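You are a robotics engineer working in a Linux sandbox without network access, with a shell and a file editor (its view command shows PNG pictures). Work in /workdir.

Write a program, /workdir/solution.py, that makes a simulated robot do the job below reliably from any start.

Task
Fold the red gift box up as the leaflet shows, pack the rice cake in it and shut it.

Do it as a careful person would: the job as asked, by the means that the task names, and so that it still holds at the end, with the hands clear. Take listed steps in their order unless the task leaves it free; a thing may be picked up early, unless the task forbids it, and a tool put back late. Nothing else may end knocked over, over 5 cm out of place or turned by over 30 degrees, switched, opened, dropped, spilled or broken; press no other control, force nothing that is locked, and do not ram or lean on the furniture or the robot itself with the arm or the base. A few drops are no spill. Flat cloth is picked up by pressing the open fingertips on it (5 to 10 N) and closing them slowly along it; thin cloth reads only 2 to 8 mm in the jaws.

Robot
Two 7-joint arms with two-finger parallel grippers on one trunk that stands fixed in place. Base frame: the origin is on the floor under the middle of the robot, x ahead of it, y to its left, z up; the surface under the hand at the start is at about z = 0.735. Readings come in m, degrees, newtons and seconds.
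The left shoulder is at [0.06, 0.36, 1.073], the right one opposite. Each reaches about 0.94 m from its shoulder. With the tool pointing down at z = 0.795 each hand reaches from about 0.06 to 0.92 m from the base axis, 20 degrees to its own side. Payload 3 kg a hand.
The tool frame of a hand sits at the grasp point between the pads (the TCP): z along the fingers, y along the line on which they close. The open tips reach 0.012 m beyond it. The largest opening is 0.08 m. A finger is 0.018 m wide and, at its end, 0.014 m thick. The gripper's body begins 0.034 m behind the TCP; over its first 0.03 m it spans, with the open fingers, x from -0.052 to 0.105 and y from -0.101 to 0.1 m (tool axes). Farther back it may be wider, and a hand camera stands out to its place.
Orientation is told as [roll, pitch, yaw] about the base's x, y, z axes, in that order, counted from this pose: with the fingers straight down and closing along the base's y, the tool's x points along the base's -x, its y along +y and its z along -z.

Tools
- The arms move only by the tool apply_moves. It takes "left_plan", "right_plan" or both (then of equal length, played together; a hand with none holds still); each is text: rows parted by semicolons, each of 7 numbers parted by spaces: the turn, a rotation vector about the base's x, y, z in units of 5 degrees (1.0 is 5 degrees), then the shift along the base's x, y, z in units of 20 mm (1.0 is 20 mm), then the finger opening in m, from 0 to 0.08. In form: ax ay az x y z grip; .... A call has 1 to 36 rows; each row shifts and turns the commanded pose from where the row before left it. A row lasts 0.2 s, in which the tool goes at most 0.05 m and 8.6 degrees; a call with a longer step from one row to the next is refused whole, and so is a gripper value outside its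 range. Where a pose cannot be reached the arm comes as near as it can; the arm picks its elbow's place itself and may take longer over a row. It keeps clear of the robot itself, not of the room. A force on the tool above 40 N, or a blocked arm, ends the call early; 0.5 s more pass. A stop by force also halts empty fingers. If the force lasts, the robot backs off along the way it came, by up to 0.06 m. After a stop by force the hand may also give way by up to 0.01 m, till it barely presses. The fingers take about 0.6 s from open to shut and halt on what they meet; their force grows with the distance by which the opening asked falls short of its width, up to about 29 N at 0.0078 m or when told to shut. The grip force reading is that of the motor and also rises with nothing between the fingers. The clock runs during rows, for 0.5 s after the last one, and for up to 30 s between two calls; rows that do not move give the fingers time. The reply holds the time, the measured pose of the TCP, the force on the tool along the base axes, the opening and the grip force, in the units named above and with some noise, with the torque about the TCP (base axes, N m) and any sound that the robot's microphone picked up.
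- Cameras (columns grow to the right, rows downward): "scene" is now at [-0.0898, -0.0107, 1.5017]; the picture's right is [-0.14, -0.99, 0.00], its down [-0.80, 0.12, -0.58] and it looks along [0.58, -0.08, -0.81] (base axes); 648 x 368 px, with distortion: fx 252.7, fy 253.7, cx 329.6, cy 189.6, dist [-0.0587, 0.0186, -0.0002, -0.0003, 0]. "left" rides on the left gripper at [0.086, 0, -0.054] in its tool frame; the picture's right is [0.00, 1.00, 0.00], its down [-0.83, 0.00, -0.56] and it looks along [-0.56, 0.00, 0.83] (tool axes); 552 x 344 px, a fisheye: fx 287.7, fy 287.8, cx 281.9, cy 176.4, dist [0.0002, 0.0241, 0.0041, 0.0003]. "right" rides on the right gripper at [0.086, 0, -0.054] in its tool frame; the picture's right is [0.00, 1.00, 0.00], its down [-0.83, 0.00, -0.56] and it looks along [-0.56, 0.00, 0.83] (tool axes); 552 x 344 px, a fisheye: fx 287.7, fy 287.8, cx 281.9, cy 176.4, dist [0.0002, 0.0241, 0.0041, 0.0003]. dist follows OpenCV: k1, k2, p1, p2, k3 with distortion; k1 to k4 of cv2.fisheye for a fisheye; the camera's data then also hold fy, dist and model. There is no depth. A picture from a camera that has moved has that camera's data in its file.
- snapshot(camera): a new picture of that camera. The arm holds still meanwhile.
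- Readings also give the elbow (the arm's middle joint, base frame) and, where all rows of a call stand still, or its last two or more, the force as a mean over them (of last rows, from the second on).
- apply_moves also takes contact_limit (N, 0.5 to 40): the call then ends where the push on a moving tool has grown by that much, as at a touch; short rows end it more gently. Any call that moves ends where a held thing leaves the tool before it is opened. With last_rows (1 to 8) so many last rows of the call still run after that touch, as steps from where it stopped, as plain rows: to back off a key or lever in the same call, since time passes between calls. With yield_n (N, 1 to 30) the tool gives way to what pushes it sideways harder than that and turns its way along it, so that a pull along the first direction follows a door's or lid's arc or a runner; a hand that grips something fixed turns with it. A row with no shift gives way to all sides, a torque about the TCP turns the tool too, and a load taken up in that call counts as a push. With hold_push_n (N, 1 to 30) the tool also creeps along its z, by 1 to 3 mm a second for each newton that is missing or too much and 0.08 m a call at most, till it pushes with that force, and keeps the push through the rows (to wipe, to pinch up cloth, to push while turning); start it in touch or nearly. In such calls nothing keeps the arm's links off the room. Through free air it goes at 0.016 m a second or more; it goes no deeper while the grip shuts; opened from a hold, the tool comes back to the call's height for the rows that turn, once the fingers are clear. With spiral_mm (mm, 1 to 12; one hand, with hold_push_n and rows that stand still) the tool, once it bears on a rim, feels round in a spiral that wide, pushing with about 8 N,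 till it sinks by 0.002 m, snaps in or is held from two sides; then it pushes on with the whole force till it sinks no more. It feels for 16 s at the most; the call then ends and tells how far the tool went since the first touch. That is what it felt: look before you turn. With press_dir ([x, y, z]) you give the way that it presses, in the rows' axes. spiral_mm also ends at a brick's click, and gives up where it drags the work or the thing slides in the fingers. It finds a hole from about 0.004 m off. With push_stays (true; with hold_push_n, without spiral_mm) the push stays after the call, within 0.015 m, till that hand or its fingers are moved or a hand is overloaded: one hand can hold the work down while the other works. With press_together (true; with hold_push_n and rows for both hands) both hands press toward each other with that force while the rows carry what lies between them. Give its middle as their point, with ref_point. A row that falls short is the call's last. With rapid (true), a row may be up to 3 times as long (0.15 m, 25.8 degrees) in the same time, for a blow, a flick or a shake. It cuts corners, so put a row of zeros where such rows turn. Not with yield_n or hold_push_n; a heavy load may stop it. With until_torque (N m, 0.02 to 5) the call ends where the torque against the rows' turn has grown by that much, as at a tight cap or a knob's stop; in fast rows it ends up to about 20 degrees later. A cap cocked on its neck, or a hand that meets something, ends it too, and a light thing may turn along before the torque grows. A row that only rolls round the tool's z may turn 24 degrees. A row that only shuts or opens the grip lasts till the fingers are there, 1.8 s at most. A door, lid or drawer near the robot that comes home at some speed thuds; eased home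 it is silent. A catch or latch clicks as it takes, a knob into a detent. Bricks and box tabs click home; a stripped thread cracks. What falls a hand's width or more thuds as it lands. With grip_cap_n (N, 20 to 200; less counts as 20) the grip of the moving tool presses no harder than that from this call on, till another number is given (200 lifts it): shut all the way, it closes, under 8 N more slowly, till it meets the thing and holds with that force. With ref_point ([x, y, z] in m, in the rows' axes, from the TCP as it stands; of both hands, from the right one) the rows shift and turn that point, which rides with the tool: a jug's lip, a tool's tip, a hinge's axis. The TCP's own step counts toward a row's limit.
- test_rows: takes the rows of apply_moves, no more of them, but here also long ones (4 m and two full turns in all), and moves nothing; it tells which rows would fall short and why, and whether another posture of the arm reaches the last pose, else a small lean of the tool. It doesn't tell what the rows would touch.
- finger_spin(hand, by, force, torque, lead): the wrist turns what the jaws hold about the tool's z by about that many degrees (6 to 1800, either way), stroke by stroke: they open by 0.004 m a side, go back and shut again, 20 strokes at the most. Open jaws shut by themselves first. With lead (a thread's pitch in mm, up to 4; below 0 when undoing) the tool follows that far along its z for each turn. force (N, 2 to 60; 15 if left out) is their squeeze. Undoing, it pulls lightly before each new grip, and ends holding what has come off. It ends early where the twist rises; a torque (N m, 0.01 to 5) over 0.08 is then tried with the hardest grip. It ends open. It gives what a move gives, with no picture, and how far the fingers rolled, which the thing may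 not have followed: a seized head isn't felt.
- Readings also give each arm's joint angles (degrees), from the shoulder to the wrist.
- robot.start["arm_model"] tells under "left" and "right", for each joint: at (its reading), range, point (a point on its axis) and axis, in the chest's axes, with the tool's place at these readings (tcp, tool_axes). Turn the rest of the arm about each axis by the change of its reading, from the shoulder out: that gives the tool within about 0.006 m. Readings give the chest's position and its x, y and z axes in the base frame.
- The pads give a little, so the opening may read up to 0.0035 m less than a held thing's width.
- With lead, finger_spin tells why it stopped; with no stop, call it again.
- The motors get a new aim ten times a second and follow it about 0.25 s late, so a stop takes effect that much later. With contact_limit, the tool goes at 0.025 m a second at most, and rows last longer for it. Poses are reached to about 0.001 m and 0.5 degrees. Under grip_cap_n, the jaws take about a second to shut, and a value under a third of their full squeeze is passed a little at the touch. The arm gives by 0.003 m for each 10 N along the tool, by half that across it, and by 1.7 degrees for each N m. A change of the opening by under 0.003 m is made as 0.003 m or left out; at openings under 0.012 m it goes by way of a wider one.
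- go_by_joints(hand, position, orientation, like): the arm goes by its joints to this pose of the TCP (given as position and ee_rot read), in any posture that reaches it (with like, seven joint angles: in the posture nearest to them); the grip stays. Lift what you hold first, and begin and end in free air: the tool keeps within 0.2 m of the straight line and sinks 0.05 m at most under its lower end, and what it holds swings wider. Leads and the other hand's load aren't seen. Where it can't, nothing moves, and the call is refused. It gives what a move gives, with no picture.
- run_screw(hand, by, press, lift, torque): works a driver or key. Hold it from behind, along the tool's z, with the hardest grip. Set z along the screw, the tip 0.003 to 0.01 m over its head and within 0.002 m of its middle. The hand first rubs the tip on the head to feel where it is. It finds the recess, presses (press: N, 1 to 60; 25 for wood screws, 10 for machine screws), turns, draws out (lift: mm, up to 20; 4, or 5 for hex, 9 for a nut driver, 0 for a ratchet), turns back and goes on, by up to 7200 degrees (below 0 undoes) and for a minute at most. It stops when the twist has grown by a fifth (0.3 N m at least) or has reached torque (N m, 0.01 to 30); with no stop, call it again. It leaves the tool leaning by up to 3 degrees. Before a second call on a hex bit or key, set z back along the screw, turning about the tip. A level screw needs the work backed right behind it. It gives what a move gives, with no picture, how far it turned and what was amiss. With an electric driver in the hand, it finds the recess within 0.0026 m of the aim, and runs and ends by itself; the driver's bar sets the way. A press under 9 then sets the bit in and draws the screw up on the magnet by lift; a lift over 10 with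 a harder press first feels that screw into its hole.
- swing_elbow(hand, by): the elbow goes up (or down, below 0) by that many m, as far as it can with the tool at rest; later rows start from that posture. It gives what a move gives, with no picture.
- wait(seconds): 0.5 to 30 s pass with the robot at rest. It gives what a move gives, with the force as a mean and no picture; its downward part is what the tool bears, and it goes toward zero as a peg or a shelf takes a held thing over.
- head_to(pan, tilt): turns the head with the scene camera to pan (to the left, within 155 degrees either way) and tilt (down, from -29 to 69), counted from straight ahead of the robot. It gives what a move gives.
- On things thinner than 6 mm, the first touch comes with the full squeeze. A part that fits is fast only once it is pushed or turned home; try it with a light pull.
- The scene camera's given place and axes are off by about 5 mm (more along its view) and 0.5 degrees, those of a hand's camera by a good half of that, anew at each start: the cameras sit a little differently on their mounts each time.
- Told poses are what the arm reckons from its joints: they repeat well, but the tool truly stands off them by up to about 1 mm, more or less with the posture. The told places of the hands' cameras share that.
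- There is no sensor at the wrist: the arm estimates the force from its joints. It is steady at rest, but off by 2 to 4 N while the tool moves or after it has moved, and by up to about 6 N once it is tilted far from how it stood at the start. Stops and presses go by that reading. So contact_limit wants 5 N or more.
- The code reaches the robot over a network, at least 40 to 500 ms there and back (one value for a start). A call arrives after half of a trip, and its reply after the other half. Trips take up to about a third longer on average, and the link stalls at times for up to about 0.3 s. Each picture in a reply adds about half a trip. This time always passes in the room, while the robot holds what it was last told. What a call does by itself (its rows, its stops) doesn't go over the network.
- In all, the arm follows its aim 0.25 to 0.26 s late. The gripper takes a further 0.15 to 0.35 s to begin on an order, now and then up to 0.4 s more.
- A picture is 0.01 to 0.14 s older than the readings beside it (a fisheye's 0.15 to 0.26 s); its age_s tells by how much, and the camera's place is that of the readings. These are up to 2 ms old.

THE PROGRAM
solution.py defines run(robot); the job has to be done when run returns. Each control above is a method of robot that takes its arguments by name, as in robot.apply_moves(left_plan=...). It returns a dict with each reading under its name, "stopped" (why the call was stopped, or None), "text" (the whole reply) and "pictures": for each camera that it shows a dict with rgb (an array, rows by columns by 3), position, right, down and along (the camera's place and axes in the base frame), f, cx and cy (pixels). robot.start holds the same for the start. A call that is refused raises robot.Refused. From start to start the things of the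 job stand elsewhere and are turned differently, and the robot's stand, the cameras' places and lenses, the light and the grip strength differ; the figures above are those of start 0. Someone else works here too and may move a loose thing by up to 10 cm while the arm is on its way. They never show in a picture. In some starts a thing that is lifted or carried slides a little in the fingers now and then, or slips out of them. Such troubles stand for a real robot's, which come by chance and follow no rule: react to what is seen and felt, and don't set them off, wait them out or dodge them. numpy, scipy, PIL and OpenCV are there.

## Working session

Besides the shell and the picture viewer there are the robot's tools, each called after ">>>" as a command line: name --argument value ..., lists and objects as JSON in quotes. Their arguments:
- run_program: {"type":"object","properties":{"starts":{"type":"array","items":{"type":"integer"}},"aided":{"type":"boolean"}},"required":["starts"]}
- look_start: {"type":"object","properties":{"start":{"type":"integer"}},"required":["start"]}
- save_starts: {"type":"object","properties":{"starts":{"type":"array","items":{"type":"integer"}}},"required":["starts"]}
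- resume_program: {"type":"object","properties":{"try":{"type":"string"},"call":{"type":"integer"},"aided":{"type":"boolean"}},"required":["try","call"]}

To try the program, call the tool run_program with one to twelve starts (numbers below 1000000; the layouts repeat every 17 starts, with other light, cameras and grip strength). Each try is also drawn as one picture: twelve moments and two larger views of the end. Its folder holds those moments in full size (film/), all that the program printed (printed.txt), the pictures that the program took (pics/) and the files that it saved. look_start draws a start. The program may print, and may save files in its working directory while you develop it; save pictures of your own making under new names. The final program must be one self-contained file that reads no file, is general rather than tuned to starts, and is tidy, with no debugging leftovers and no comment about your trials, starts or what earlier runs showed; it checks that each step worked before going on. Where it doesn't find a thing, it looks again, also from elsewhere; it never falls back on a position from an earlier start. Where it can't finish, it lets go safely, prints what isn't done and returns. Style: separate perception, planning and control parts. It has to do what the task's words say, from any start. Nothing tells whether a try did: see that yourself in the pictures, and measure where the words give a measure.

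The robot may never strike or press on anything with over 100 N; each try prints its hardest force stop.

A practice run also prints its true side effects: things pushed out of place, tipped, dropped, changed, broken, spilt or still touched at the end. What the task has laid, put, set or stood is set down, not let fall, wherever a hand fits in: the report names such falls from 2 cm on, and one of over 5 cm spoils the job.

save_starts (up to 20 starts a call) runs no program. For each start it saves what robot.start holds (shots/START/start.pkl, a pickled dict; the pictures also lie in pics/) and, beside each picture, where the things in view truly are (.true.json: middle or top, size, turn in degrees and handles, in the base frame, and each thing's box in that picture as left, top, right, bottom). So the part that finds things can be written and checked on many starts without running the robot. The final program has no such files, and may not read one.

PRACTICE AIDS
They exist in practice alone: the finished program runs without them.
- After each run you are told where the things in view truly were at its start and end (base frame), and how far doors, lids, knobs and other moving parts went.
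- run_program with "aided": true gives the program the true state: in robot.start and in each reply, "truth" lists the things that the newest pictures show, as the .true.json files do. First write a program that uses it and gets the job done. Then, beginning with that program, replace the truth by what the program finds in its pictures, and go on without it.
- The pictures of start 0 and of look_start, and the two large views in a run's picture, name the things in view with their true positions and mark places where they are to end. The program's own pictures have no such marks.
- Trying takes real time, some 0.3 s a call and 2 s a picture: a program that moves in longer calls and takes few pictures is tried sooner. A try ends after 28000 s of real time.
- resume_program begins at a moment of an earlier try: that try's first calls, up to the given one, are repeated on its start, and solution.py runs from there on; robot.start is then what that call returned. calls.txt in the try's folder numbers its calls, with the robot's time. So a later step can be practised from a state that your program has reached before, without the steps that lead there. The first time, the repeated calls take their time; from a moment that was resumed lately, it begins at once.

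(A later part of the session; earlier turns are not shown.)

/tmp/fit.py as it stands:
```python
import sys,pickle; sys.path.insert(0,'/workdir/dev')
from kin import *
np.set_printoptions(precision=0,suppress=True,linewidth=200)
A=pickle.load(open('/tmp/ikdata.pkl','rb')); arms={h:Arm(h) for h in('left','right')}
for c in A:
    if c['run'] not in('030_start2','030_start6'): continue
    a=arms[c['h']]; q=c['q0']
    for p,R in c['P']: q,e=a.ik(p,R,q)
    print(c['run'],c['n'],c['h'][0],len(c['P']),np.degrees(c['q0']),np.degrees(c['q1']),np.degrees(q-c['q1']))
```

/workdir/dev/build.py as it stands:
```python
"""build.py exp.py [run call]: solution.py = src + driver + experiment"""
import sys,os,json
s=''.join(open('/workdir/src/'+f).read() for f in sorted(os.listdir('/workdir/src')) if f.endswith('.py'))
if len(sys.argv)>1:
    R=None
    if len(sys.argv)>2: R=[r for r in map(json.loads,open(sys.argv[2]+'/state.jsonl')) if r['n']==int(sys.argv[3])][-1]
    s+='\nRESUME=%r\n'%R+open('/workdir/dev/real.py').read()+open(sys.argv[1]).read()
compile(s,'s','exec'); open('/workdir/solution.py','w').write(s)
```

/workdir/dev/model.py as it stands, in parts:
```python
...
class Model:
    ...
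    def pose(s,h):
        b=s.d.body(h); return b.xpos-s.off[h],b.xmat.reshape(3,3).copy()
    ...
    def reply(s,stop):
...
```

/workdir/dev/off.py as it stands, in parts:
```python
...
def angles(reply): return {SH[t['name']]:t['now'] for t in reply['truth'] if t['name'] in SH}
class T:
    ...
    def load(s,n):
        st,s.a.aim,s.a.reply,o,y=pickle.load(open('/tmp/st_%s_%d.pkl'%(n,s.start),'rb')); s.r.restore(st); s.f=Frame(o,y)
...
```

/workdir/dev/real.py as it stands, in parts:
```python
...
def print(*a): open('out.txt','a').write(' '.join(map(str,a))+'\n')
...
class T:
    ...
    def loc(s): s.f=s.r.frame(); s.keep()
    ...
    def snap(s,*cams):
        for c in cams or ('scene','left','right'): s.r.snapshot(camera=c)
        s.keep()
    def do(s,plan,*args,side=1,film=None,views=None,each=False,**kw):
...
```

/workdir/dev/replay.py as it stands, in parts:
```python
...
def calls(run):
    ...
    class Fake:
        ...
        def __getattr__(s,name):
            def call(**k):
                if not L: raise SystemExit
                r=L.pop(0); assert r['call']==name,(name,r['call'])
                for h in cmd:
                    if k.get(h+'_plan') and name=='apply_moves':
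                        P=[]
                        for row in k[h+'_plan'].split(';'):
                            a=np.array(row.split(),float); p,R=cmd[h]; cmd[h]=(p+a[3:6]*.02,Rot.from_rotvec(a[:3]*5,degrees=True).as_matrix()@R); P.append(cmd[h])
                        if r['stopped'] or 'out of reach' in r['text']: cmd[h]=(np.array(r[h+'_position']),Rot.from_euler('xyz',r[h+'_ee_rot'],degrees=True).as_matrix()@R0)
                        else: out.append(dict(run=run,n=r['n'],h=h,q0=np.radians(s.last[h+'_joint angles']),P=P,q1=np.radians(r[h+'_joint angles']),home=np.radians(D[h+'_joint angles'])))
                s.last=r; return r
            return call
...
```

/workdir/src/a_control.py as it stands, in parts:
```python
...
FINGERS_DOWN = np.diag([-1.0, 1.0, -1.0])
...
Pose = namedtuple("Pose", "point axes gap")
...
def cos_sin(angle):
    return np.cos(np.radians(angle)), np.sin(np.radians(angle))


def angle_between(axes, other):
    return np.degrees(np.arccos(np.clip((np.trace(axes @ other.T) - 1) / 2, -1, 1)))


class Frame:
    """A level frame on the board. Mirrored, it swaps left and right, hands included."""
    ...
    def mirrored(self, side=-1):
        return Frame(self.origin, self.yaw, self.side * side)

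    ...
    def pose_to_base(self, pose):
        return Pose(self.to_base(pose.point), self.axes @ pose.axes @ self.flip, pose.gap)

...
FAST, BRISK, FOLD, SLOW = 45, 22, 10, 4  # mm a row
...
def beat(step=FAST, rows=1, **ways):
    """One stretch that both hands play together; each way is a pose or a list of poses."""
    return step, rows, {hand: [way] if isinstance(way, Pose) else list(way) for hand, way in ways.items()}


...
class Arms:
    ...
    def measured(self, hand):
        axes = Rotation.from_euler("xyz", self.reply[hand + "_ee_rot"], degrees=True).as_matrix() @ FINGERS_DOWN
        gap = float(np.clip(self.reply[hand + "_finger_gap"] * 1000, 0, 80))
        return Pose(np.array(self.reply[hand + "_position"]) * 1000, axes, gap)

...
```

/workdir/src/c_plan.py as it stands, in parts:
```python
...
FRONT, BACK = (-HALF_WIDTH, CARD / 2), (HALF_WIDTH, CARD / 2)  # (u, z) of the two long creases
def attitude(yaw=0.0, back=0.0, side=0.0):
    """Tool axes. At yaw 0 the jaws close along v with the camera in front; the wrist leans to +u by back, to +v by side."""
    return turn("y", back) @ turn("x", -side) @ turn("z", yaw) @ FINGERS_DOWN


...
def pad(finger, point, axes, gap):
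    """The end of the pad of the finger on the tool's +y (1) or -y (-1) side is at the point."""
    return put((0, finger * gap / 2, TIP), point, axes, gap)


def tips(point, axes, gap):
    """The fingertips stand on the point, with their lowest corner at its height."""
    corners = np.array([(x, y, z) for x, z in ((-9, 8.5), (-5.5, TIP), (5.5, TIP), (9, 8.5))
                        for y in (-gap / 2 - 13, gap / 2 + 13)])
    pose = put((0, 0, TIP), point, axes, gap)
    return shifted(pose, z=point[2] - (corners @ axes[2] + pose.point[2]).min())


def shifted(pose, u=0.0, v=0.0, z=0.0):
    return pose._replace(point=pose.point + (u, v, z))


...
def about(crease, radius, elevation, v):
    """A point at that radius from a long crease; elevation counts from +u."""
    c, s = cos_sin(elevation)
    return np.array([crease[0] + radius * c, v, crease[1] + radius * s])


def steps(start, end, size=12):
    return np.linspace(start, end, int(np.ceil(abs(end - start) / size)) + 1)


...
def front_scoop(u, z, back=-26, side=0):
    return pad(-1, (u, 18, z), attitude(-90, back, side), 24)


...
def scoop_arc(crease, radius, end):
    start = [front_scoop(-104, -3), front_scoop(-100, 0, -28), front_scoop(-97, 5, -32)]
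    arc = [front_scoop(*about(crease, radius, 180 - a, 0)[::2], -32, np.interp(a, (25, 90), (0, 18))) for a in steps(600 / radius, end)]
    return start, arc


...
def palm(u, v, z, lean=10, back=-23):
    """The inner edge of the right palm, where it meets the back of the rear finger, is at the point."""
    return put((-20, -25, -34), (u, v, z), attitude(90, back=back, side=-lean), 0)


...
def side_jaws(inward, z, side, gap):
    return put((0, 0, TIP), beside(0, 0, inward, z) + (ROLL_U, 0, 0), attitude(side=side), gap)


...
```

```bash
cd /workdir; sed -i "s/s.last=r; return r/s.last={**s.last,**r}; return r/" dev/replay.py; python3 dev/replay.py 028_start1 028_start2 028_start6 028_start16 030_start0 030_start1 030_start2 030_start6 030_start16; python3 /tmp/fit.py
```

```text
162
030_start2 1 l 25 [  7.  -9.   5. 136.   1.  53.  12.] [ 24.  29.   3. 131. -38.  11. -27.] [ 0. -0. -0.  0.  0. -0. -0.]
030_start2 1 r 25 [ 18.  -2.   6. 126.   0.  57.  24.] [ 24.  27.  -2. 136. -34.   7. -34.] [ 1.  0. -0. -0.  1. -0. -1.]
030_start2 4 l 36 [ 24.  29.   3. 131. -38.  11. -27.] [ 74.  15.  -6. 149. -85.  28.  59.] [ 4. -0. -4.  0.  0. -1. -0.]
030_start2 4 r 36 [ 24.  27.  -2. 136. -34.   7. -34.] [ 19.  28.  11. 132.  13.  47.  19.] [ 0.  1.  0. -0. -0. -1. -0.]
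030_start2 5 l 10 [ 74.  15.  -6. 149. -85.  28.  59.] [ 74.  22.  -8. 147. -86.  21.  62.] [-2. -0.  2.  0. -1.  1.  1.]
030_start2 5 r 10 [ 19.  28.  11. 132.  13.  47.  19.] [ 20.  24.  14. 141.  16.  42.  19.] [ 0.  1. -0. -0. -0. -1. -0.]
030_start2 6 l 24 [ 74.  22.  -8. 147. -86.  21.  62.] [  76.    8.  -12.  153. -103.   22.   70.] [ 1.  0. -1. -0. -0. -0.  0.]
030_start2 9 l 36 [  76.    8.  -12.  153. -103.   22.   70.] [ -30.   39.   37.  146. -132.   -3.   40.] [  7.  -1.   1.  -6. -32.  -2.  41.]
030_start2 9 r 36 [ 20.  24.  13. 141.  17.  42.  20.] [ 27.  10.  15. 126.  12.  58.  36.] [ 0.  0. -0. -0. -0. -0. -0.]
030_start2 10 r 14 [ 27.  10.  15. 126.  12.  58.  36.] [ 25.  13.  14. 116.   9.  66.  35.] [ 1.  0. -1.  0. -0. -0.  0.]
030_start2 12 l 12 [ -30.   39.   37.  146. -132.   -2.   41.] [  -2.   28.   55.  154. -108.   44.   57.] [-3.  2.  2.  0. -1.  2. -1.]
030_start2 12 r 12 [ 25.  13.  14. 116.   9.  66.  35.] [ 18. -26.   3. 164.   2.  42.  21.] [-2.  0.  2. -0.  1. -0. -1.]
030_start2 13 l 5 [  -2.   28.   55.  154. -108.   44.   57.] [  -6.   32.   48.  144. -110.   39.   45.] [-1.  0.  1.  0. -0.  0.  0.]
030_start2 16 r 24 [ 18. -26.   3. 164.   2.  42.  21.] [ 31.  10.  -1. 154.  -2.   5. -12.] [ 1.  0. -1. -0.  2. -0. -1.]
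030_start2 17 r 28 [ 31.  10.  -1. 154.  -2.   5. -12.] [ 44.   6.  -9. 155.  21.  16.  52.] [ 5.  1. -5. -0.  2. -0. -1.]
030_start2 18 l 29 [  -6.   32.   48.  144. -110.   39.   45.] [  -6.   31.   48.  144. -110.   39.   46.] [-0.  0.  0.  0.  0. -0. -0.]
030_start2 18 r 29 [ 44.   6.  -9. 155.  21.  16.  52.] [ 25.  -0.  -4. 156.  65.  28. -37.] [ 2.  0. -2. -0.  0. -0.  0.]
030_start2 20 r 21 [ 25.  -0.  -4. 156.  65.  28. -37.] [ 18.  29.  -6. 119.  66.  69.  73.] [-1.  0.  1. -0. -0. -0.  0.]
030_start2 21 l 9 [  -6.   31.   48.  144. -110.   39.   46.] [ -6. -14.  32. 157.  13.  36. -33.] [ 1. -0. -1.  0. -1. -0.  0.]
030_start2 24 l 28 [ -6. -14.  32. 157.  13.  36. -33.] [ -0.  12.  35. 150.  -5.  17.  72.] [-4.  0.  4.  0. -3.  0.  3.]
030_start2 25 l 28 [ -0.  12.  35. 150.  -5.  17.  72.] [ -3.  17.  31. 146. -40.  11.  17.] [-1. -0.  1. -0. -0.  0.  0.]
030_start2 26 r 1 [ 18.  29.  -6. 119.  66.  69.  73.] [ 18.  29.  -6. 119.  66.  69.  73.] [-0.  0. -0. -0. -0.  0.  0.]
030_start2 29 r 2 [ 18.  29.  -6. 119.  66.  69.  73.] [ 18.  29.  -6. 119.  66.  69.  73.] [-0.  0. -0. -0. -0.  0.  0.]
030_start2 30 l 31 [ -3.  17.  30. 146. -40.  11.  17.] [-62.  27.  78. 157.  -0.  12.  11.] [ 0. -1.  0.  0.  4. -0. -3.]
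030_start2 30 r 31 [ 18.  29.  -6. 119.  66.  69.  73.] [ 18.  29.  -6. 119.  66.  69.  73.] [ 0.  0. -0. -0.  0.  0.  0.]
030_start2 31 r 7 [ 18.  29.  -6. 119.  66.  69.  73.] [ 23.  11.  -1. 142.  87.  46.  39.] [ 0.  0. -0. -0. -0.  0.  0.]
030_start2 35 l 32 [-62.  27.  78. 156.  -0.  12.  11.] [  97.   30.  -38.  138.  143.    4. -171.] [ -40.   -6.   34.   21. -122.  -31.  109.]
030_start2 36 l 2 [  97.   30.  -38.  138.  143.    4. -171.] [  95.   36.  -34.  135.  142.    0. -167.] [-1. -1.  1.  0. -0. -0. -1.]
030_start2 37 l 6 [  95.   36.  -34.  135.  142.    0. -167.] [  22.   39.   33.  121.  136.  -31. -185.] [-1.  2.  1. -2.  1. -1. -2.]
030_start2 40 r 3 [ 23.  11.  -1. 142.  88.  45.  38.] [ 19.   2.  -5. 146.  76.  50.  45.] [ 0.  0. -0. -0.  0.  0. -0.]
030_start6 1 l 26 [ 25.  -3.   4. 129.   0.  54.  30.] [ 29.  42.   8. 106. -29.  25. -31.] [ 0. -0. -0.  0.  1. -0. -0.]
030_start6 1 r 26 [  4.   0.   1. 121.   0.  59.   5.] [  7.  29.   1. 134. -25.   6. -56.] [ 0. -0. -0.  0.  1. -0. -1.]
030_start6 4 l 36 [ 29.  42.   8. 106. -29.  25. -31.] [ 78.  27. -12. 130. -69.  25.  40.] [ 2.  0. -1.  0.  1. -0. -0.]
030_start6 4 r 36 [  7.  29.   1. 134. -25.   6. -56.] [ 11.  29.   3. 129.   9.  51.  10.] [ 0.  1. -0.  0. -0. -1. -0.]
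030_start6 5 l 10 [ 78.  27. -12. 130. -69.  25.  40.] [ 76.  32. -11. 128. -65.  20.  37.] [-1. -0.  1. -0. -1.  1.  0.]
030_start6 5 r 10 [ 11.  29.   3. 129.   9.  51.  10.] [ 12.  24.   5. 140.  10.  46.  10.] [ 0.  1. -0. -0.  0. -1. -0.]
030_start6 6 l 24 [ 76.  32. -11. 128. -65.  20.  37.] [ 85.  23. -24. 133. -84.  14.  52.] [ 2.  0. -2.  0.  0. -1. -0.]
030_start6 9 l 36 [ 85.  23. -24. 133. -84.  14.  52.] [  24.   38.   -0.  126. -105.  -24.   39.] [ 14.   2. -14.   1.  11.  -7.  -6.]
030_start6 9 r 36 [ 12.  24.   5. 140.  11.  46.  10.] [ 19.   7.   8. 129.   9.  60.  25.] [ 0.  0. -0. -0.  0.  0. -0.]
030_start6 10 r 14 [ 19.   7.   8. 129.   9.  60.  25.] [ 17.  12.   7. 117.   7.  68.  24.] [ 1. -0. -0.  0.  0. -0. -0.]
030_start6 12 l 12 [  24.   38.   -0.  126. -105.  -24.   39.] [ 112.   59.  -60.  114. -124.  -26.  109.] [-2. -2.  3. -1. -6.  2.  5.]
030_start6 12 r 12 [ 17.  12.   7. 117.   7.  68.  24.] [  6. -19.  -7. 158.  -3.  41.   7.] [-2. -0.  2. -0.  1.  0. -1.]
030_start6 13 l 3 [ 112.   59.  -60.  114. -124.  -26.  109.] [ 104.   61.  -59.  108. -123.  -27.  105.] [-0. -1.  1.  0. -1.  1.  1.]
030_start6 16 r 24 [  6. -19.  -7. 158.  -3.  41.   7.] [ -8.   7.  22. 160.  -2.   2. -26.] [ 32.  -0. -26.  -1.  31.   2. -23.]
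030_start6 17 r 28 [ -8.   7.  22. 160.  -2.   2. -26.] [-28.   2.  45. 161.  15.  15.  42.] [ 37.  -1. -36.  -0.   5.   0.  -3.]
030_start6 18 l 29 [ 104.   61.  -59.  108. -123.  -27.  105.] [ 104.   61.  -59.  108. -122.  -27.  104.] [-0. -1.  0.  0. -0.  0. -0.]
030_start6 18 r 29 [-28.   2.  45. 161.  15.  15.  42.] [-38.  -1.  39. 157.  55.  34. -44.] [-5.  0.  5. -0.  0.  0. -0.]
030_start6 20 r 21 [-38.  -1.  39. 157.  55.  34. -44.] [-34.  34.  35. 120.  39.  61.  80.] [ 0. -0. -1.  0.  0.  0. -0.]
```

```bash
cd /workdir
cat > dev/kin2.py <<'E'
class Arm:
    """Kinematics of one arm, for many postures at once."""

    def __init__(self, start, hand):
        model, chest = start["arm_model"][hand], np.array(start["chest position"])
        to_base = np.array(start["chest axes"]).T
        self.home, self.limits = np.radians(model["at"]), np.radians(model["range"]).T
        self.points = (np.array(model["point"]) @ to_base.T + chest) * 1000
        self.axes = np.array(model["axis"]) @ to_base.T
        self.axes /= np.linalg.norm(self.axes, axis=1, keepdims=True)
        self.tcp = (to_base @ model["tcp"] + chest) * 1000
        self.tool = to_base @ np.array(model["tool_axes"]).T
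        self.outward = 1 if hand == "left" else -1

    def forward(self, joints):
        """The joints' points and axes, the TCP and the tool's axes."""
        swing, shift = np.eye(3) + np.zeros((len(joints), 3, 3)), np.zeros((len(joints), 3))
        points, axes = [], []
        for point, axis, angle in zip(self.points, self.axes, (joints - self.home).T):
            points.append(swing @ point + shift)
            axes.append(swing @ axis)
            swing = swing @ Rotation.from_rotvec(angle[:, None] * axis).as_matrix()
            shift = points[-1] - swing @ point
        return np.stack(points, 1), np.stack(axes, 1), swing @ self.tcp + shift, swing @ self.tool

    def reach(self, pose, joints, rounds, plane=None):
        """Least-motion steps toward the pose, as the controller takes them; a plane's normal also places the elbow."""
        for _ in range(rounds):
            points, axes, tcp, tool = self.forward(joints)
            error = np.hstack([(pose.point - tcp) / 300, Rotation.from_matrix(pose.axes @ tool.transpose(0, 2, 1)).as_rotvec()])
            rates = np.dstack([np.cross(axes, tcp[:, None] - points) / 300, axes])
            if plane is not None:
                lift = np.einsum("njk,nk->nj", np.cross(axes, points[:, 3:4] - points), plane) * (np.arange(7) < 3)
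                error = np.column_stack([error, np.einsum("nk,nk->n", points[:, 0] - points[:, 3], plane) / 300])
                rates = np.dstack([rates, lift / 300])
            gram = rates.transpose(0, 2, 1) @ rates + 1e-4 * np.eye(error.shape[1])
            step = (rates @ np.linalg.solve(gram, error[..., None]))[..., 0]
            joints = joints + step / np.maximum(1, np.abs(step).max(1, keepdims=True) / 0.3)
        return joints, np.linalg.norm(error, axis=1)

    def postures(self, pose, swivels):
        """Joint angles for the pose with the elbow swung outward from upright by each of the angles."""
        along = pose.point - 210 * pose.axes[:, 2] - self.points[0]
        level = np.cross([0, 0, 1], along)
        up = np.cross(along, level)
        c, s = cos_sin(np.array(swivels, float)[:, None])
        plane = c * self.outward * level / np.linalg.norm(level) - s * up / np.linalg.norm(up)
        heading = -self.outward * np.degrees(np.arctan2(along[1], along[0]))
        joints = np.radians([[heading - 0.8 * a, 20 + 0.5 * a, 1.2 * a, 130, -0.6 * a, 50, 0] for a in swivels])
        joints, error = self.reach(pose, joints, 30, plane)
        joints[:, 6] = (joints[:, 6] - self.limits[0, 6] + 0.28) % (2 * np.pi) + self.limits[0, 6] - 0.28
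        return joints, error
E
cat > /tmp/k.py <<'E'
exec(open('/workdir/dev/off.py').read()); exec(open('/workdir/dev/kin2.py').read())
D=pickle.load(open('/workdir/shots/1/start.pkl','rb'))
import time
for h,side in (('left',-1),('right',1)):
  A=Arm(D,h); f=Frame((480,-110,744),0,side)
  for name,p in (('bar',palm(-47,-72,69,5)),('roll',side_jaws(3.4,21,0,24)),('scoop',pad(-1,(0,-217,14),attitude(side=-27),44)),('lid',f.mirrored(-1).mirrored(1) and Pose(about(BACK,129,80,-80),attitude(-90,back=10,side=-50),0))):
    t0=time.time(); q,e=A.postures(f.pose_to_base(p),[0,20,40,60,80]); P=A.forward(q)[0]
    print(h,name,'%.3f'%(time.time()-t0))
    for a,b,c in zip(q,e,P): print('   ',np.degrees(a),'%.3f'%b,c[3])
E
python3 /tmp/k.py
```

```text
left bar 0.018
    [ 58.  31. -17. 129. -83.   3.  36.] 0.000 [ 203.  176. 1301.]
    [ 20.  32.  22. 129. -95.  21.  37.] 0.000 [ 269.  251. 1299.]
    [  -7.   44.   50.  130. -103.   39.   33.] 0.000 [ 325.  329. 1262.]
    [ -21.   62.   64.  131. -111.   56.   27.] 0.000 [ 362.  399. 1192.]
    [ -30.   81.   72.  133. -120.   73.   20.] 0.000 [ 373.  449. 1099.]
left roll 0.018
    [ 43.  31.   0. 125.  -0.  24.  43.] 0.000 [ 231.  202. 1302.]
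    [ 12.  35.  28. 123. -34.  29.  66.] 0.000 [ 289.  271. 1288.]
    [ -9.  47.  49. 121. -59.  41.  81.] 0.000 [ 335.  340. 1247.]
    [-21.  64.  64. 119. -76.  56.  87.] 0.000 [ 366.  399. 1181.]
    [-28.  82.  75. 118. -90.  73.  89.] 0.000 [ 376.  440. 1094.]
left scoop 0.017
    [ 16.  26.  17. 135.  72.  17. -39.] 0.000 [ 257.  279. 1321.]
    [-16.  35.  44. 141.  31.   3. -10.] 0.000 [ 297.  368. 1297.]
    [-32.  46.  47. 138. -49.   6.  52.] 0.000 [ 318.  453. 1250.]
    [-46.  62.  57. 134. -78.  22.  70.] 0.000 [ 318.  528. 1182.]
    [-56.  80.  66. 134. -91.  40.  72.] 0.000 [ 299.  581. 1094.]
left lid 0.018
    [ 20.  29.  12. 117.  75.  43.  62.] 0.000 [ 263.  269. 1312.]
    [-11.  37.  46. 119.  55.  28.  70.] 0.000 [ 305.  347. 1289.]
    [-26.  51.  61. 122.  23.  17.  91.] 0.000 [ 335.  415. 1241.]
    [-35.  65.  66. 122. -19.  17. 122.] 0.000 [ 350.  470. 1174.]
    [ -41.   82.   72.  119.  -53.   26. -217.] 0.000 [ 351.  507. 1093.]
right bar 0.018
    [  30.   22.   -7.  140. -163.    5.   95.] 0.000 [ 235. -271. 1334.]
    [ -18.   25.   31.  146. -135.   16.   51.] 0.000 [ 261. -380. 1330.]
    [ -48.   39.   56.  150. -127.   30.   29.] 0.000 [ 267. -488. 1291.]
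    [ -63.   56.   65.  153. -127.   46.   15.] 0.000 [ 255. -577. 1219.]
    [ -73.   75.   67.  155. -130.   61.    3.] 0.000 [ 226. -636. 1125.]
right roll 0.018
    [ 21.  20.   0. 148.  -0.  12.  21.] 0.000 [ 232. -294. 1342.]
    [-23.  26.  35. 145. -48.  20.  56.] 0.000 [ 263. -393. 1327.]
    [-47.  41.  57. 142. -71.  35.  70.] 0.000 [ 276. -489. 1282.]
    [-59.  59.  68. 141. -85.  53.  74.] 0.000 [ 274. -567. 1207.]
    [-66.  79.  75. 141. -95.  72.  74.] 0.000 [ 261. -615. 1110.]
right scoop 0.018
    [-13.  20.  16. 145.  57.  26. -53.] 0.000 [ 245. -381. 1341.]
    [-52.  30.  48. 149.  20.  15. -27.] 0.000 [ 235. -484. 1319.]
    [-70.  44.  54. 148. -33.  17.  12.] 0.000 [ 211. -574. 1269.]
    [-82.  60.  61. 144. -63.  30.  32.] 0.000 [ 174. -641. 1195.]
    [-91.  79.  67. 142. -79.  48.  39.] 0.000 [ 131. -677. 1102.]
right lid 0.017
    [ -3.  20.  10. 129.  63.  56.  52.] 0.000 [ 245. -357. 1342.]
    [-44.  30.  52. 131.  44.  42.  63.] 0.000 [ 251. -455. 1321.]
    [-60.  46.  66. 134.  16.  33.  81.] 0.000 [ 250. -540. 1269.]
    [-68.  63.  71. 134. -16.  33. 104.] 0.000 [ 241. -604. 1193.]
    [-74.  81.  75. 132. -43.  42. 122.] 0.000 [ 226. -640. 1102.]
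```

```bash
cd /workdir; cat dev/kin2.py > dev/r8.py; cat >> dev/r8.py <<'E'
def go(*beats):
    def go(): return list(beats)
    return go
def hop(t,hand,pose,sw):
    A=Arm(t.r.start,hand); p=t.f.pose_to_base(pose); q,e=A.postures(p,[sw]); t0=t.a.reply['time_s']; q0=np.array(t.a.reply[hand+'_joint angles'])
    r=t.r.go_by_joints(hand=hand,position=list(p.point/1000),orientation=list(Rotation.from_matrix(p.axes@FINGERS_DOWN).as_euler('xyz',degrees=True)),like=list(np.degrees(q[0])))
    t.a.reply=r; t.a.aim[hand]=p._replace(gap=t.a.aim[hand].gap); m=t.a.measured(hand)
    print('hop',hand,'%.1f s'%(r['time_s']-t0),q0,np.degrees(q[0]),np.array(r[hand+'_joint angles']),'%.1f %.1f'%(np.linalg.norm(m.point-p.point),angle_between(m.axes,p.axes)),t.r.notes[-1:])
def refold(end,hold):
    start, arc = scoop_arc(FRONT, 50, end)
    return [beat(left=[front_scoop(-120,90),front_scoop(-116,6)]),beat(SLOW,left=front_scoop(-112,-3)),beat(SLOW, left=start), beat(BRISK, left=arc), beat(rows=hold),
            beat(BRISK, left=arc[::-1][:7] + [front_scoop(-110, 66, -32, 10)]),beat(rows=3)]
def script(t):
    c=t.r.things['rice cake']; f=t.f
    t.f=Frame(np.array(c['centre'])*1000,c['yaw'])
    P=lambda z,g,**k:Pose(np.array([0,0,z],float),attitude(**k),g)
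    hop(t,'left',P(120,70),60); t.do(go(beat(BRISK,left=P(6,60))))
    def rd(): R=t.a.reply; c=t.r.things['rice cake']; print('   gap %.2f grip %.2f'%(R['left_finger_gap']*1000,R['left_grip_force']),R['left_force'],c['centre'],c['tilt'],c['size'])
    rd(); t.do(go(beat(left=P(6,38)))); rd(); t.do(go(beat(rows=4))); rd()
    t.do(go(beat(FOLD,left=P(50,38)),beat(rows=4))); rd()
    t.do(go(beat(left=P(150,38,side=20)),beat(left=P(50,38)),beat(rows=2))); rd()
    t.do(go(beat(FOLD,left=P(6,38)),beat(left=P(6,60)))); rd()
    t.do(go(beat(left=P(6,22)),beat(rows=3))); rd()
    t.do(go(beat(left=P(6,70)),beat(left=P(150,70)))); rd(); t.snap('left'); t.f=f
    hop(t,'right',tips((203,-110,120),attitude(90,back=-12),4),50)
    t.do(slide_forward,40); t.loc(); t.do(ease_back_crease); t.do(fold_front_wall); t.loc()
    def press(a): return tips(about(FRONT,48,180-a,50)+(8*np.sin(np.radians(a)),0,1.5),attitude(-90,back=-15,side=5),0)
    def flatten(low,hold):
        t.do(go(beat(left=[shifted(press(80),u=-50,z=60),shifted(press(90),z=40)]),beat(BRISK,left=press(90)),beat(FOLD,left=[press(a) for a in steps(80,low)]),beat(rows=hold)))
        t.do(go(beat(BRISK,left=[press(a) for a in steps(low,90)]),beat(left=shifted(press(90),z=40)),beat(rows=2)))
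    flatten(30,1); flatten(0,1); t.do(refold,90,1); t.do(refold,90,36); flatten(0,36); t.do(go(beat(rows=25)))
E
python3 dev/build.py dev/r8.py
```

```text
(no output)
```

>>> run_program --starts '[0]' --aided true

```text
start 0: the program ran to its end; ended at 96 s after 26 calls; force stops 0; side effects: gift box is still touched; gift box right side is still touched; picture: runs/031_start0/film.png
truly, at the start (base frame, m): red gift box middle [0.386, -0.192, 0.745], turned -89.0 degrees; rice cake middle [0.488, 0.082, 0.765], turned -3.0 degrees; red gift box inside top [0.39, -0.192, 0.747], turned -89.0 degrees; red gift box right inner wall middle [0.389, -0.384, 0.745], turned to -0.0 degrees (shut 90.0, open 0.0); red gift box right wall top middle [0.389, -0.352, 0.745], turned to -0.0 degrees (shut 90.0, open 0.0); red gift box right back ear middle [0.462, -0.305, 0.745], turned to 0.0 degrees (shut 90.0, open 0.0); red gift box right outer wall middle [0.388, -0.32, 0.745], turned to 0.0 degrees (shut 90.0, open 0.0); red gift box right lid wing middle [0.538, -0.297, 0.745], turned to 0.0 degrees (shut 90.0, open 0.0); red gift box right front ear middle [0.314, -0.308, 0.745], turned to -0.0 degrees (shut 90.0, open 0.0); red gift box back wall middle [0.462, -0.19, 0.745], turned to -0.0 degrees (shut 90.0, open 0.0); gift box leaflet middle [0.749, -0.185, 0.877], turned -89.0 degrees; red gift box lid middle [0.536, -0.189, 0.745], turned to -0.0 degrees (shut 90.0, open 0.0); red gift box left lid wing middle [0.534, -0.08, 0.745], turned to 0.0 degrees (shut 90.0, open 0.0); gift box work board middle [0.571, -0.188, 0.739], turned -89.0 degrees; red gift box tuck flap middle [0.607, -0.187, 0.745], turned to -0.0 degrees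 (shut 90.0, open 0.0); red gift box front wall middle [0.31, -0.193, 0.745], turned to 0.0 degrees (shut 90.0, open 0.0)
truly, at the end (base frame, m): red gift box middle [0.349, -0.192, 0.745], turned -90.0 degrees; rice cake middle [0.474, 0.154, 0.755], turned -1.0 degrees; red gift box inside top [0.353, -0.192, 0.747], turned -90.0 degrees; red gift box right outer wall middle [0.349, -0.32, 0.745], turned to -0.0 degrees (shut 90.0, open 0.0); red gift box right back ear middle [0.423, -0.307, 0.752], turned to -0.3 degrees (shut 90.0, open 0.0); red gift box right wall top middle [0.349, -0.353, 0.745], turned to 0.3 degrees (shut 90.0, open 0.0); red gift box right front ear middle [0.276, -0.307, 0.755], turned to 0.0 degrees (shut 90.0, open 0.0); red gift box right inner wall middle [0.349, -0.385, 0.746], turned to 0.0 degrees (shut 90.0, open 0.0); red gift box front wall middle [0.275, -0.192, 0.756], turned to 20.7 degrees (shut 90.0, open 0.0); red gift box back wall middle [0.424, -0.192, 0.752], turned to 13.2 degrees (shut 90.0, open 0.0); red gift box left front ear middle [0.276, -0.077, 0.755], turned to 0.0 degrees (shut 90.0, open 0.0); red gift box right lid wing middle [0.496, -0.3, 0.769], turned to 0.0 degrees (shut 90.0, open 0.0); red gift box left outer wall middle [0.349, -0.064, 0.746], turned to 0.4 degrees (shut 90.0, open 0.0); red gift box left wall top middle [0.348, -0.031, 0.746], turned to 0.0 degrees (shut 90.0, open 0.0); red gift box lid middle [0.496, -0.191, 0.769], turned to 0.1 degrees (shut 90.0, open 0.0); red gift box left back ear middle [0.422, -0.077, 0.752], turned to 0.0 degrees (shut 90.0, open 0.0)
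truly, parts that move: red gift box right inner wall turns from 90 (shut) to 0 (open) degrees: -0 at the start, -0 to -0 on the way, 0 at the end; red gift box right wall top turns from 90 (shut) to 0 (open) degrees: -0 at the start, -0 to 0.3 on the way, 0.3 at the end; red gift box right back ear turns from 90 (shut) to 0 (open) degrees: 0 at the start, -0.3 to 0 on the way, -0.3 at the end; red gift box right outer wall turns from 90 (shut) to 0 (open) degrees: 0 at the start, 0 to 2.6 on the way, -0 at the end; red gift box right lid wing turns from 90 (shut) to 0 (open) degrees: 0 at the start, 0 to 0 on the way, 0 at the end; red gift box right front ear turns from 90 (shut) to 0 (open) degrees: -0 at the start, -0 to -0 on the way, 0 at the end; red gift box back wall turns from 90 (shut) to 0 (open) degrees: -0 at the start, -0 to 17 on the way, 13.2 at the end; red gift box lid turns from 90 (shut) to 0 (open) degrees: -0 at the start, -0 to 0.4 on the way, 0.1 at the end
```

```bash
cd /workdir; cut -c1-330 runs/031_start0/out.txt
```

```text
hop left 3.2 s [18. 22.  4. 93. -1. 65. 22.] [-46.  59.  82. 130. -69.  65.  74.] [-45.  56.  81. 130. -67.  63.  73.] 0.5 0.1 []
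2 go.0 t=5 d[ -88. -279.] y4 t0 |  | l[ 0. -1.  2.] g60 r[ 1.  1. -1.] g80 
   gap 60.10 grip 0.00 [0.1, -1.2, 1.9] [0.488, 0.082, 0.765] 0 [0.142, 0.046, 0.041]
3 go.0 t=6 d[ -88. -279.] y4 t0 |  | l[-1. -1.  2.] g39 r[ 1.  1. -1.] g80 
   gap 39.30 grip 3.40 [-0.8, -0.8, 2.4] [0.488, 0.082, 0.765] 0 [0.142, 0.046, 0.041]
4 go.0 t=8 d[ -88. -279.] y4 t0 |  | l[-1. -1.  2.] g39 r[ 1.  1. -1.] g80 
   gap 39.30 grip 3.50 [-1.1, -0.8, 2.3] [0.488, 0.082, 0.765] 0 [0.142, 0.046, 0.041]
5 go.1 t=11 d[ -88. -279.] y4 t0 |  | l[-0. -0. -1.] g39 r[ 1.  1. -1.] g80 
   gap 39.00 grip 3.00 [-0.1, -0.3, -0.8] [0.486, 0.082, 0.799] 36 [0.142, 0.046, 0.041]
6 go.2 t=13 d[ -88. -279.] y4 t0 |  | l[-1. -1. -0.] g38 r[ 1. -1.  0.] g80  TROUBLE stopped in row 8 (left hand): the held thing left the tool; the commanded pose is now the measured one
   gap 38.00 grip 0.00 [-1.4, -0.9, -0.1] [0.473, 0.138, 0.758] 143 [0.142, 0.046, 0.041]
7 go.1 t=15 d[ -88. -279.] y4 t0 |  | l[-0. -1.  1.] g60 r[ 0. -1. -0.] g80 
   gap 60.10 grip 0.00 [-0.2, -1.3, 1.0] [0.474, 0.154, 0.755] 175 [0.142, 0.046, 0.041]
8 go.1 t=17 d[ -88. -279.] y4 t0 |  | l[-0. -1.  1.] g22 r[ 0. -1. -0.] g80 
   gap 22.10 grip 0.10 [-0.2, -1.3, 1.1] [0.474, 0.153, 0.755] 178 [0.142, 0.046, 0.041]
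9 go.1 t=20 d[ -88. -279.] y4 t0 |  | l[-1.  0.  1.] g70 r[1. 0. 0.] g80 
   gap 70.20 grip 0.00 [-1.3, 0.3, 0.9] [0.474, 0.154, 0.755] 178 [0.142, 0.046, 0.041]
hop right 3.5 s [-15. -16.   1. 148.   0.  48. -14.] [-70.  48.  75. 133. -76.  46. -35.] [-69.  46.  74. 133. -73.  44. -36.] 0.4 0.2 ['taken']
12 slide_forward.4 t=29 d[-43.  -0.] y0 t0 |  | l[-0. -1.  2.] g3 r[ 0. -0. -1.] g4 
14 ease_back_crease.8 t=40 d[2. 1.] y0 t0 | B=13 | l[-1. -1.  3.] g23 r[-7. -4. 37.] g76 
15 fold_front_wall.3 t=45 d[4. 1.] y-1 t0 | F=63 B=13 | l[-1. -1.  2.] g23 r[-3. -1. 35.] g76 
16 go.3 t=49 d[0. 0.] y0 t0 | F=26 B=13 | l[ 0. -1.  4.] g0 r[-3. -1. 36.] g76 
17 go.2 t=50 d[0. 0.] y0 t0 | F=47 B=13 | l[-1. -1.  2.] g0 r[-2. -1. 36.] g76 
18 go.3 t=54 d[0. 0.] y0 t0 | B=13 | l[-3. -2.  3.] g0 r[-2. -1. 36.] g76 
19 go.2 t=56 d[0. 0.] y0 t0 | F=25 B=13 | l[-0. -1.  1.] g0 r[-2. -1. 36.] g76 
20 refold.6 t=62 d[0. 0.] y0 t0 | F=40 B=13 | l[-2. -2.  2.] g24 r[-2. -1. 36.] g76 
22 refold.6 t=76 d[2. 0.] y0 t0 | F=40 B=13 | l[-2. -1.  1.] g24 r[-1. -3. 35.] g76 
24 go.3 t=88 d[2. 0.] y0 t0 | B=13 | l[-1. -1.  2.] g0 r[-1. -2. 35.] g76 
25 go.2 t=90 d[2. 0.] y0 t0 | F=21 B=13 | l[ 0. -0.  1.] g0 r[-1. -2. 35.] g76 
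26 go.0 t=96 d[2. 0.] y0 t0 | F=21 B=13 | l[ 0. -0.  1.] g0 r[-1. -2. 35.] g76 
```

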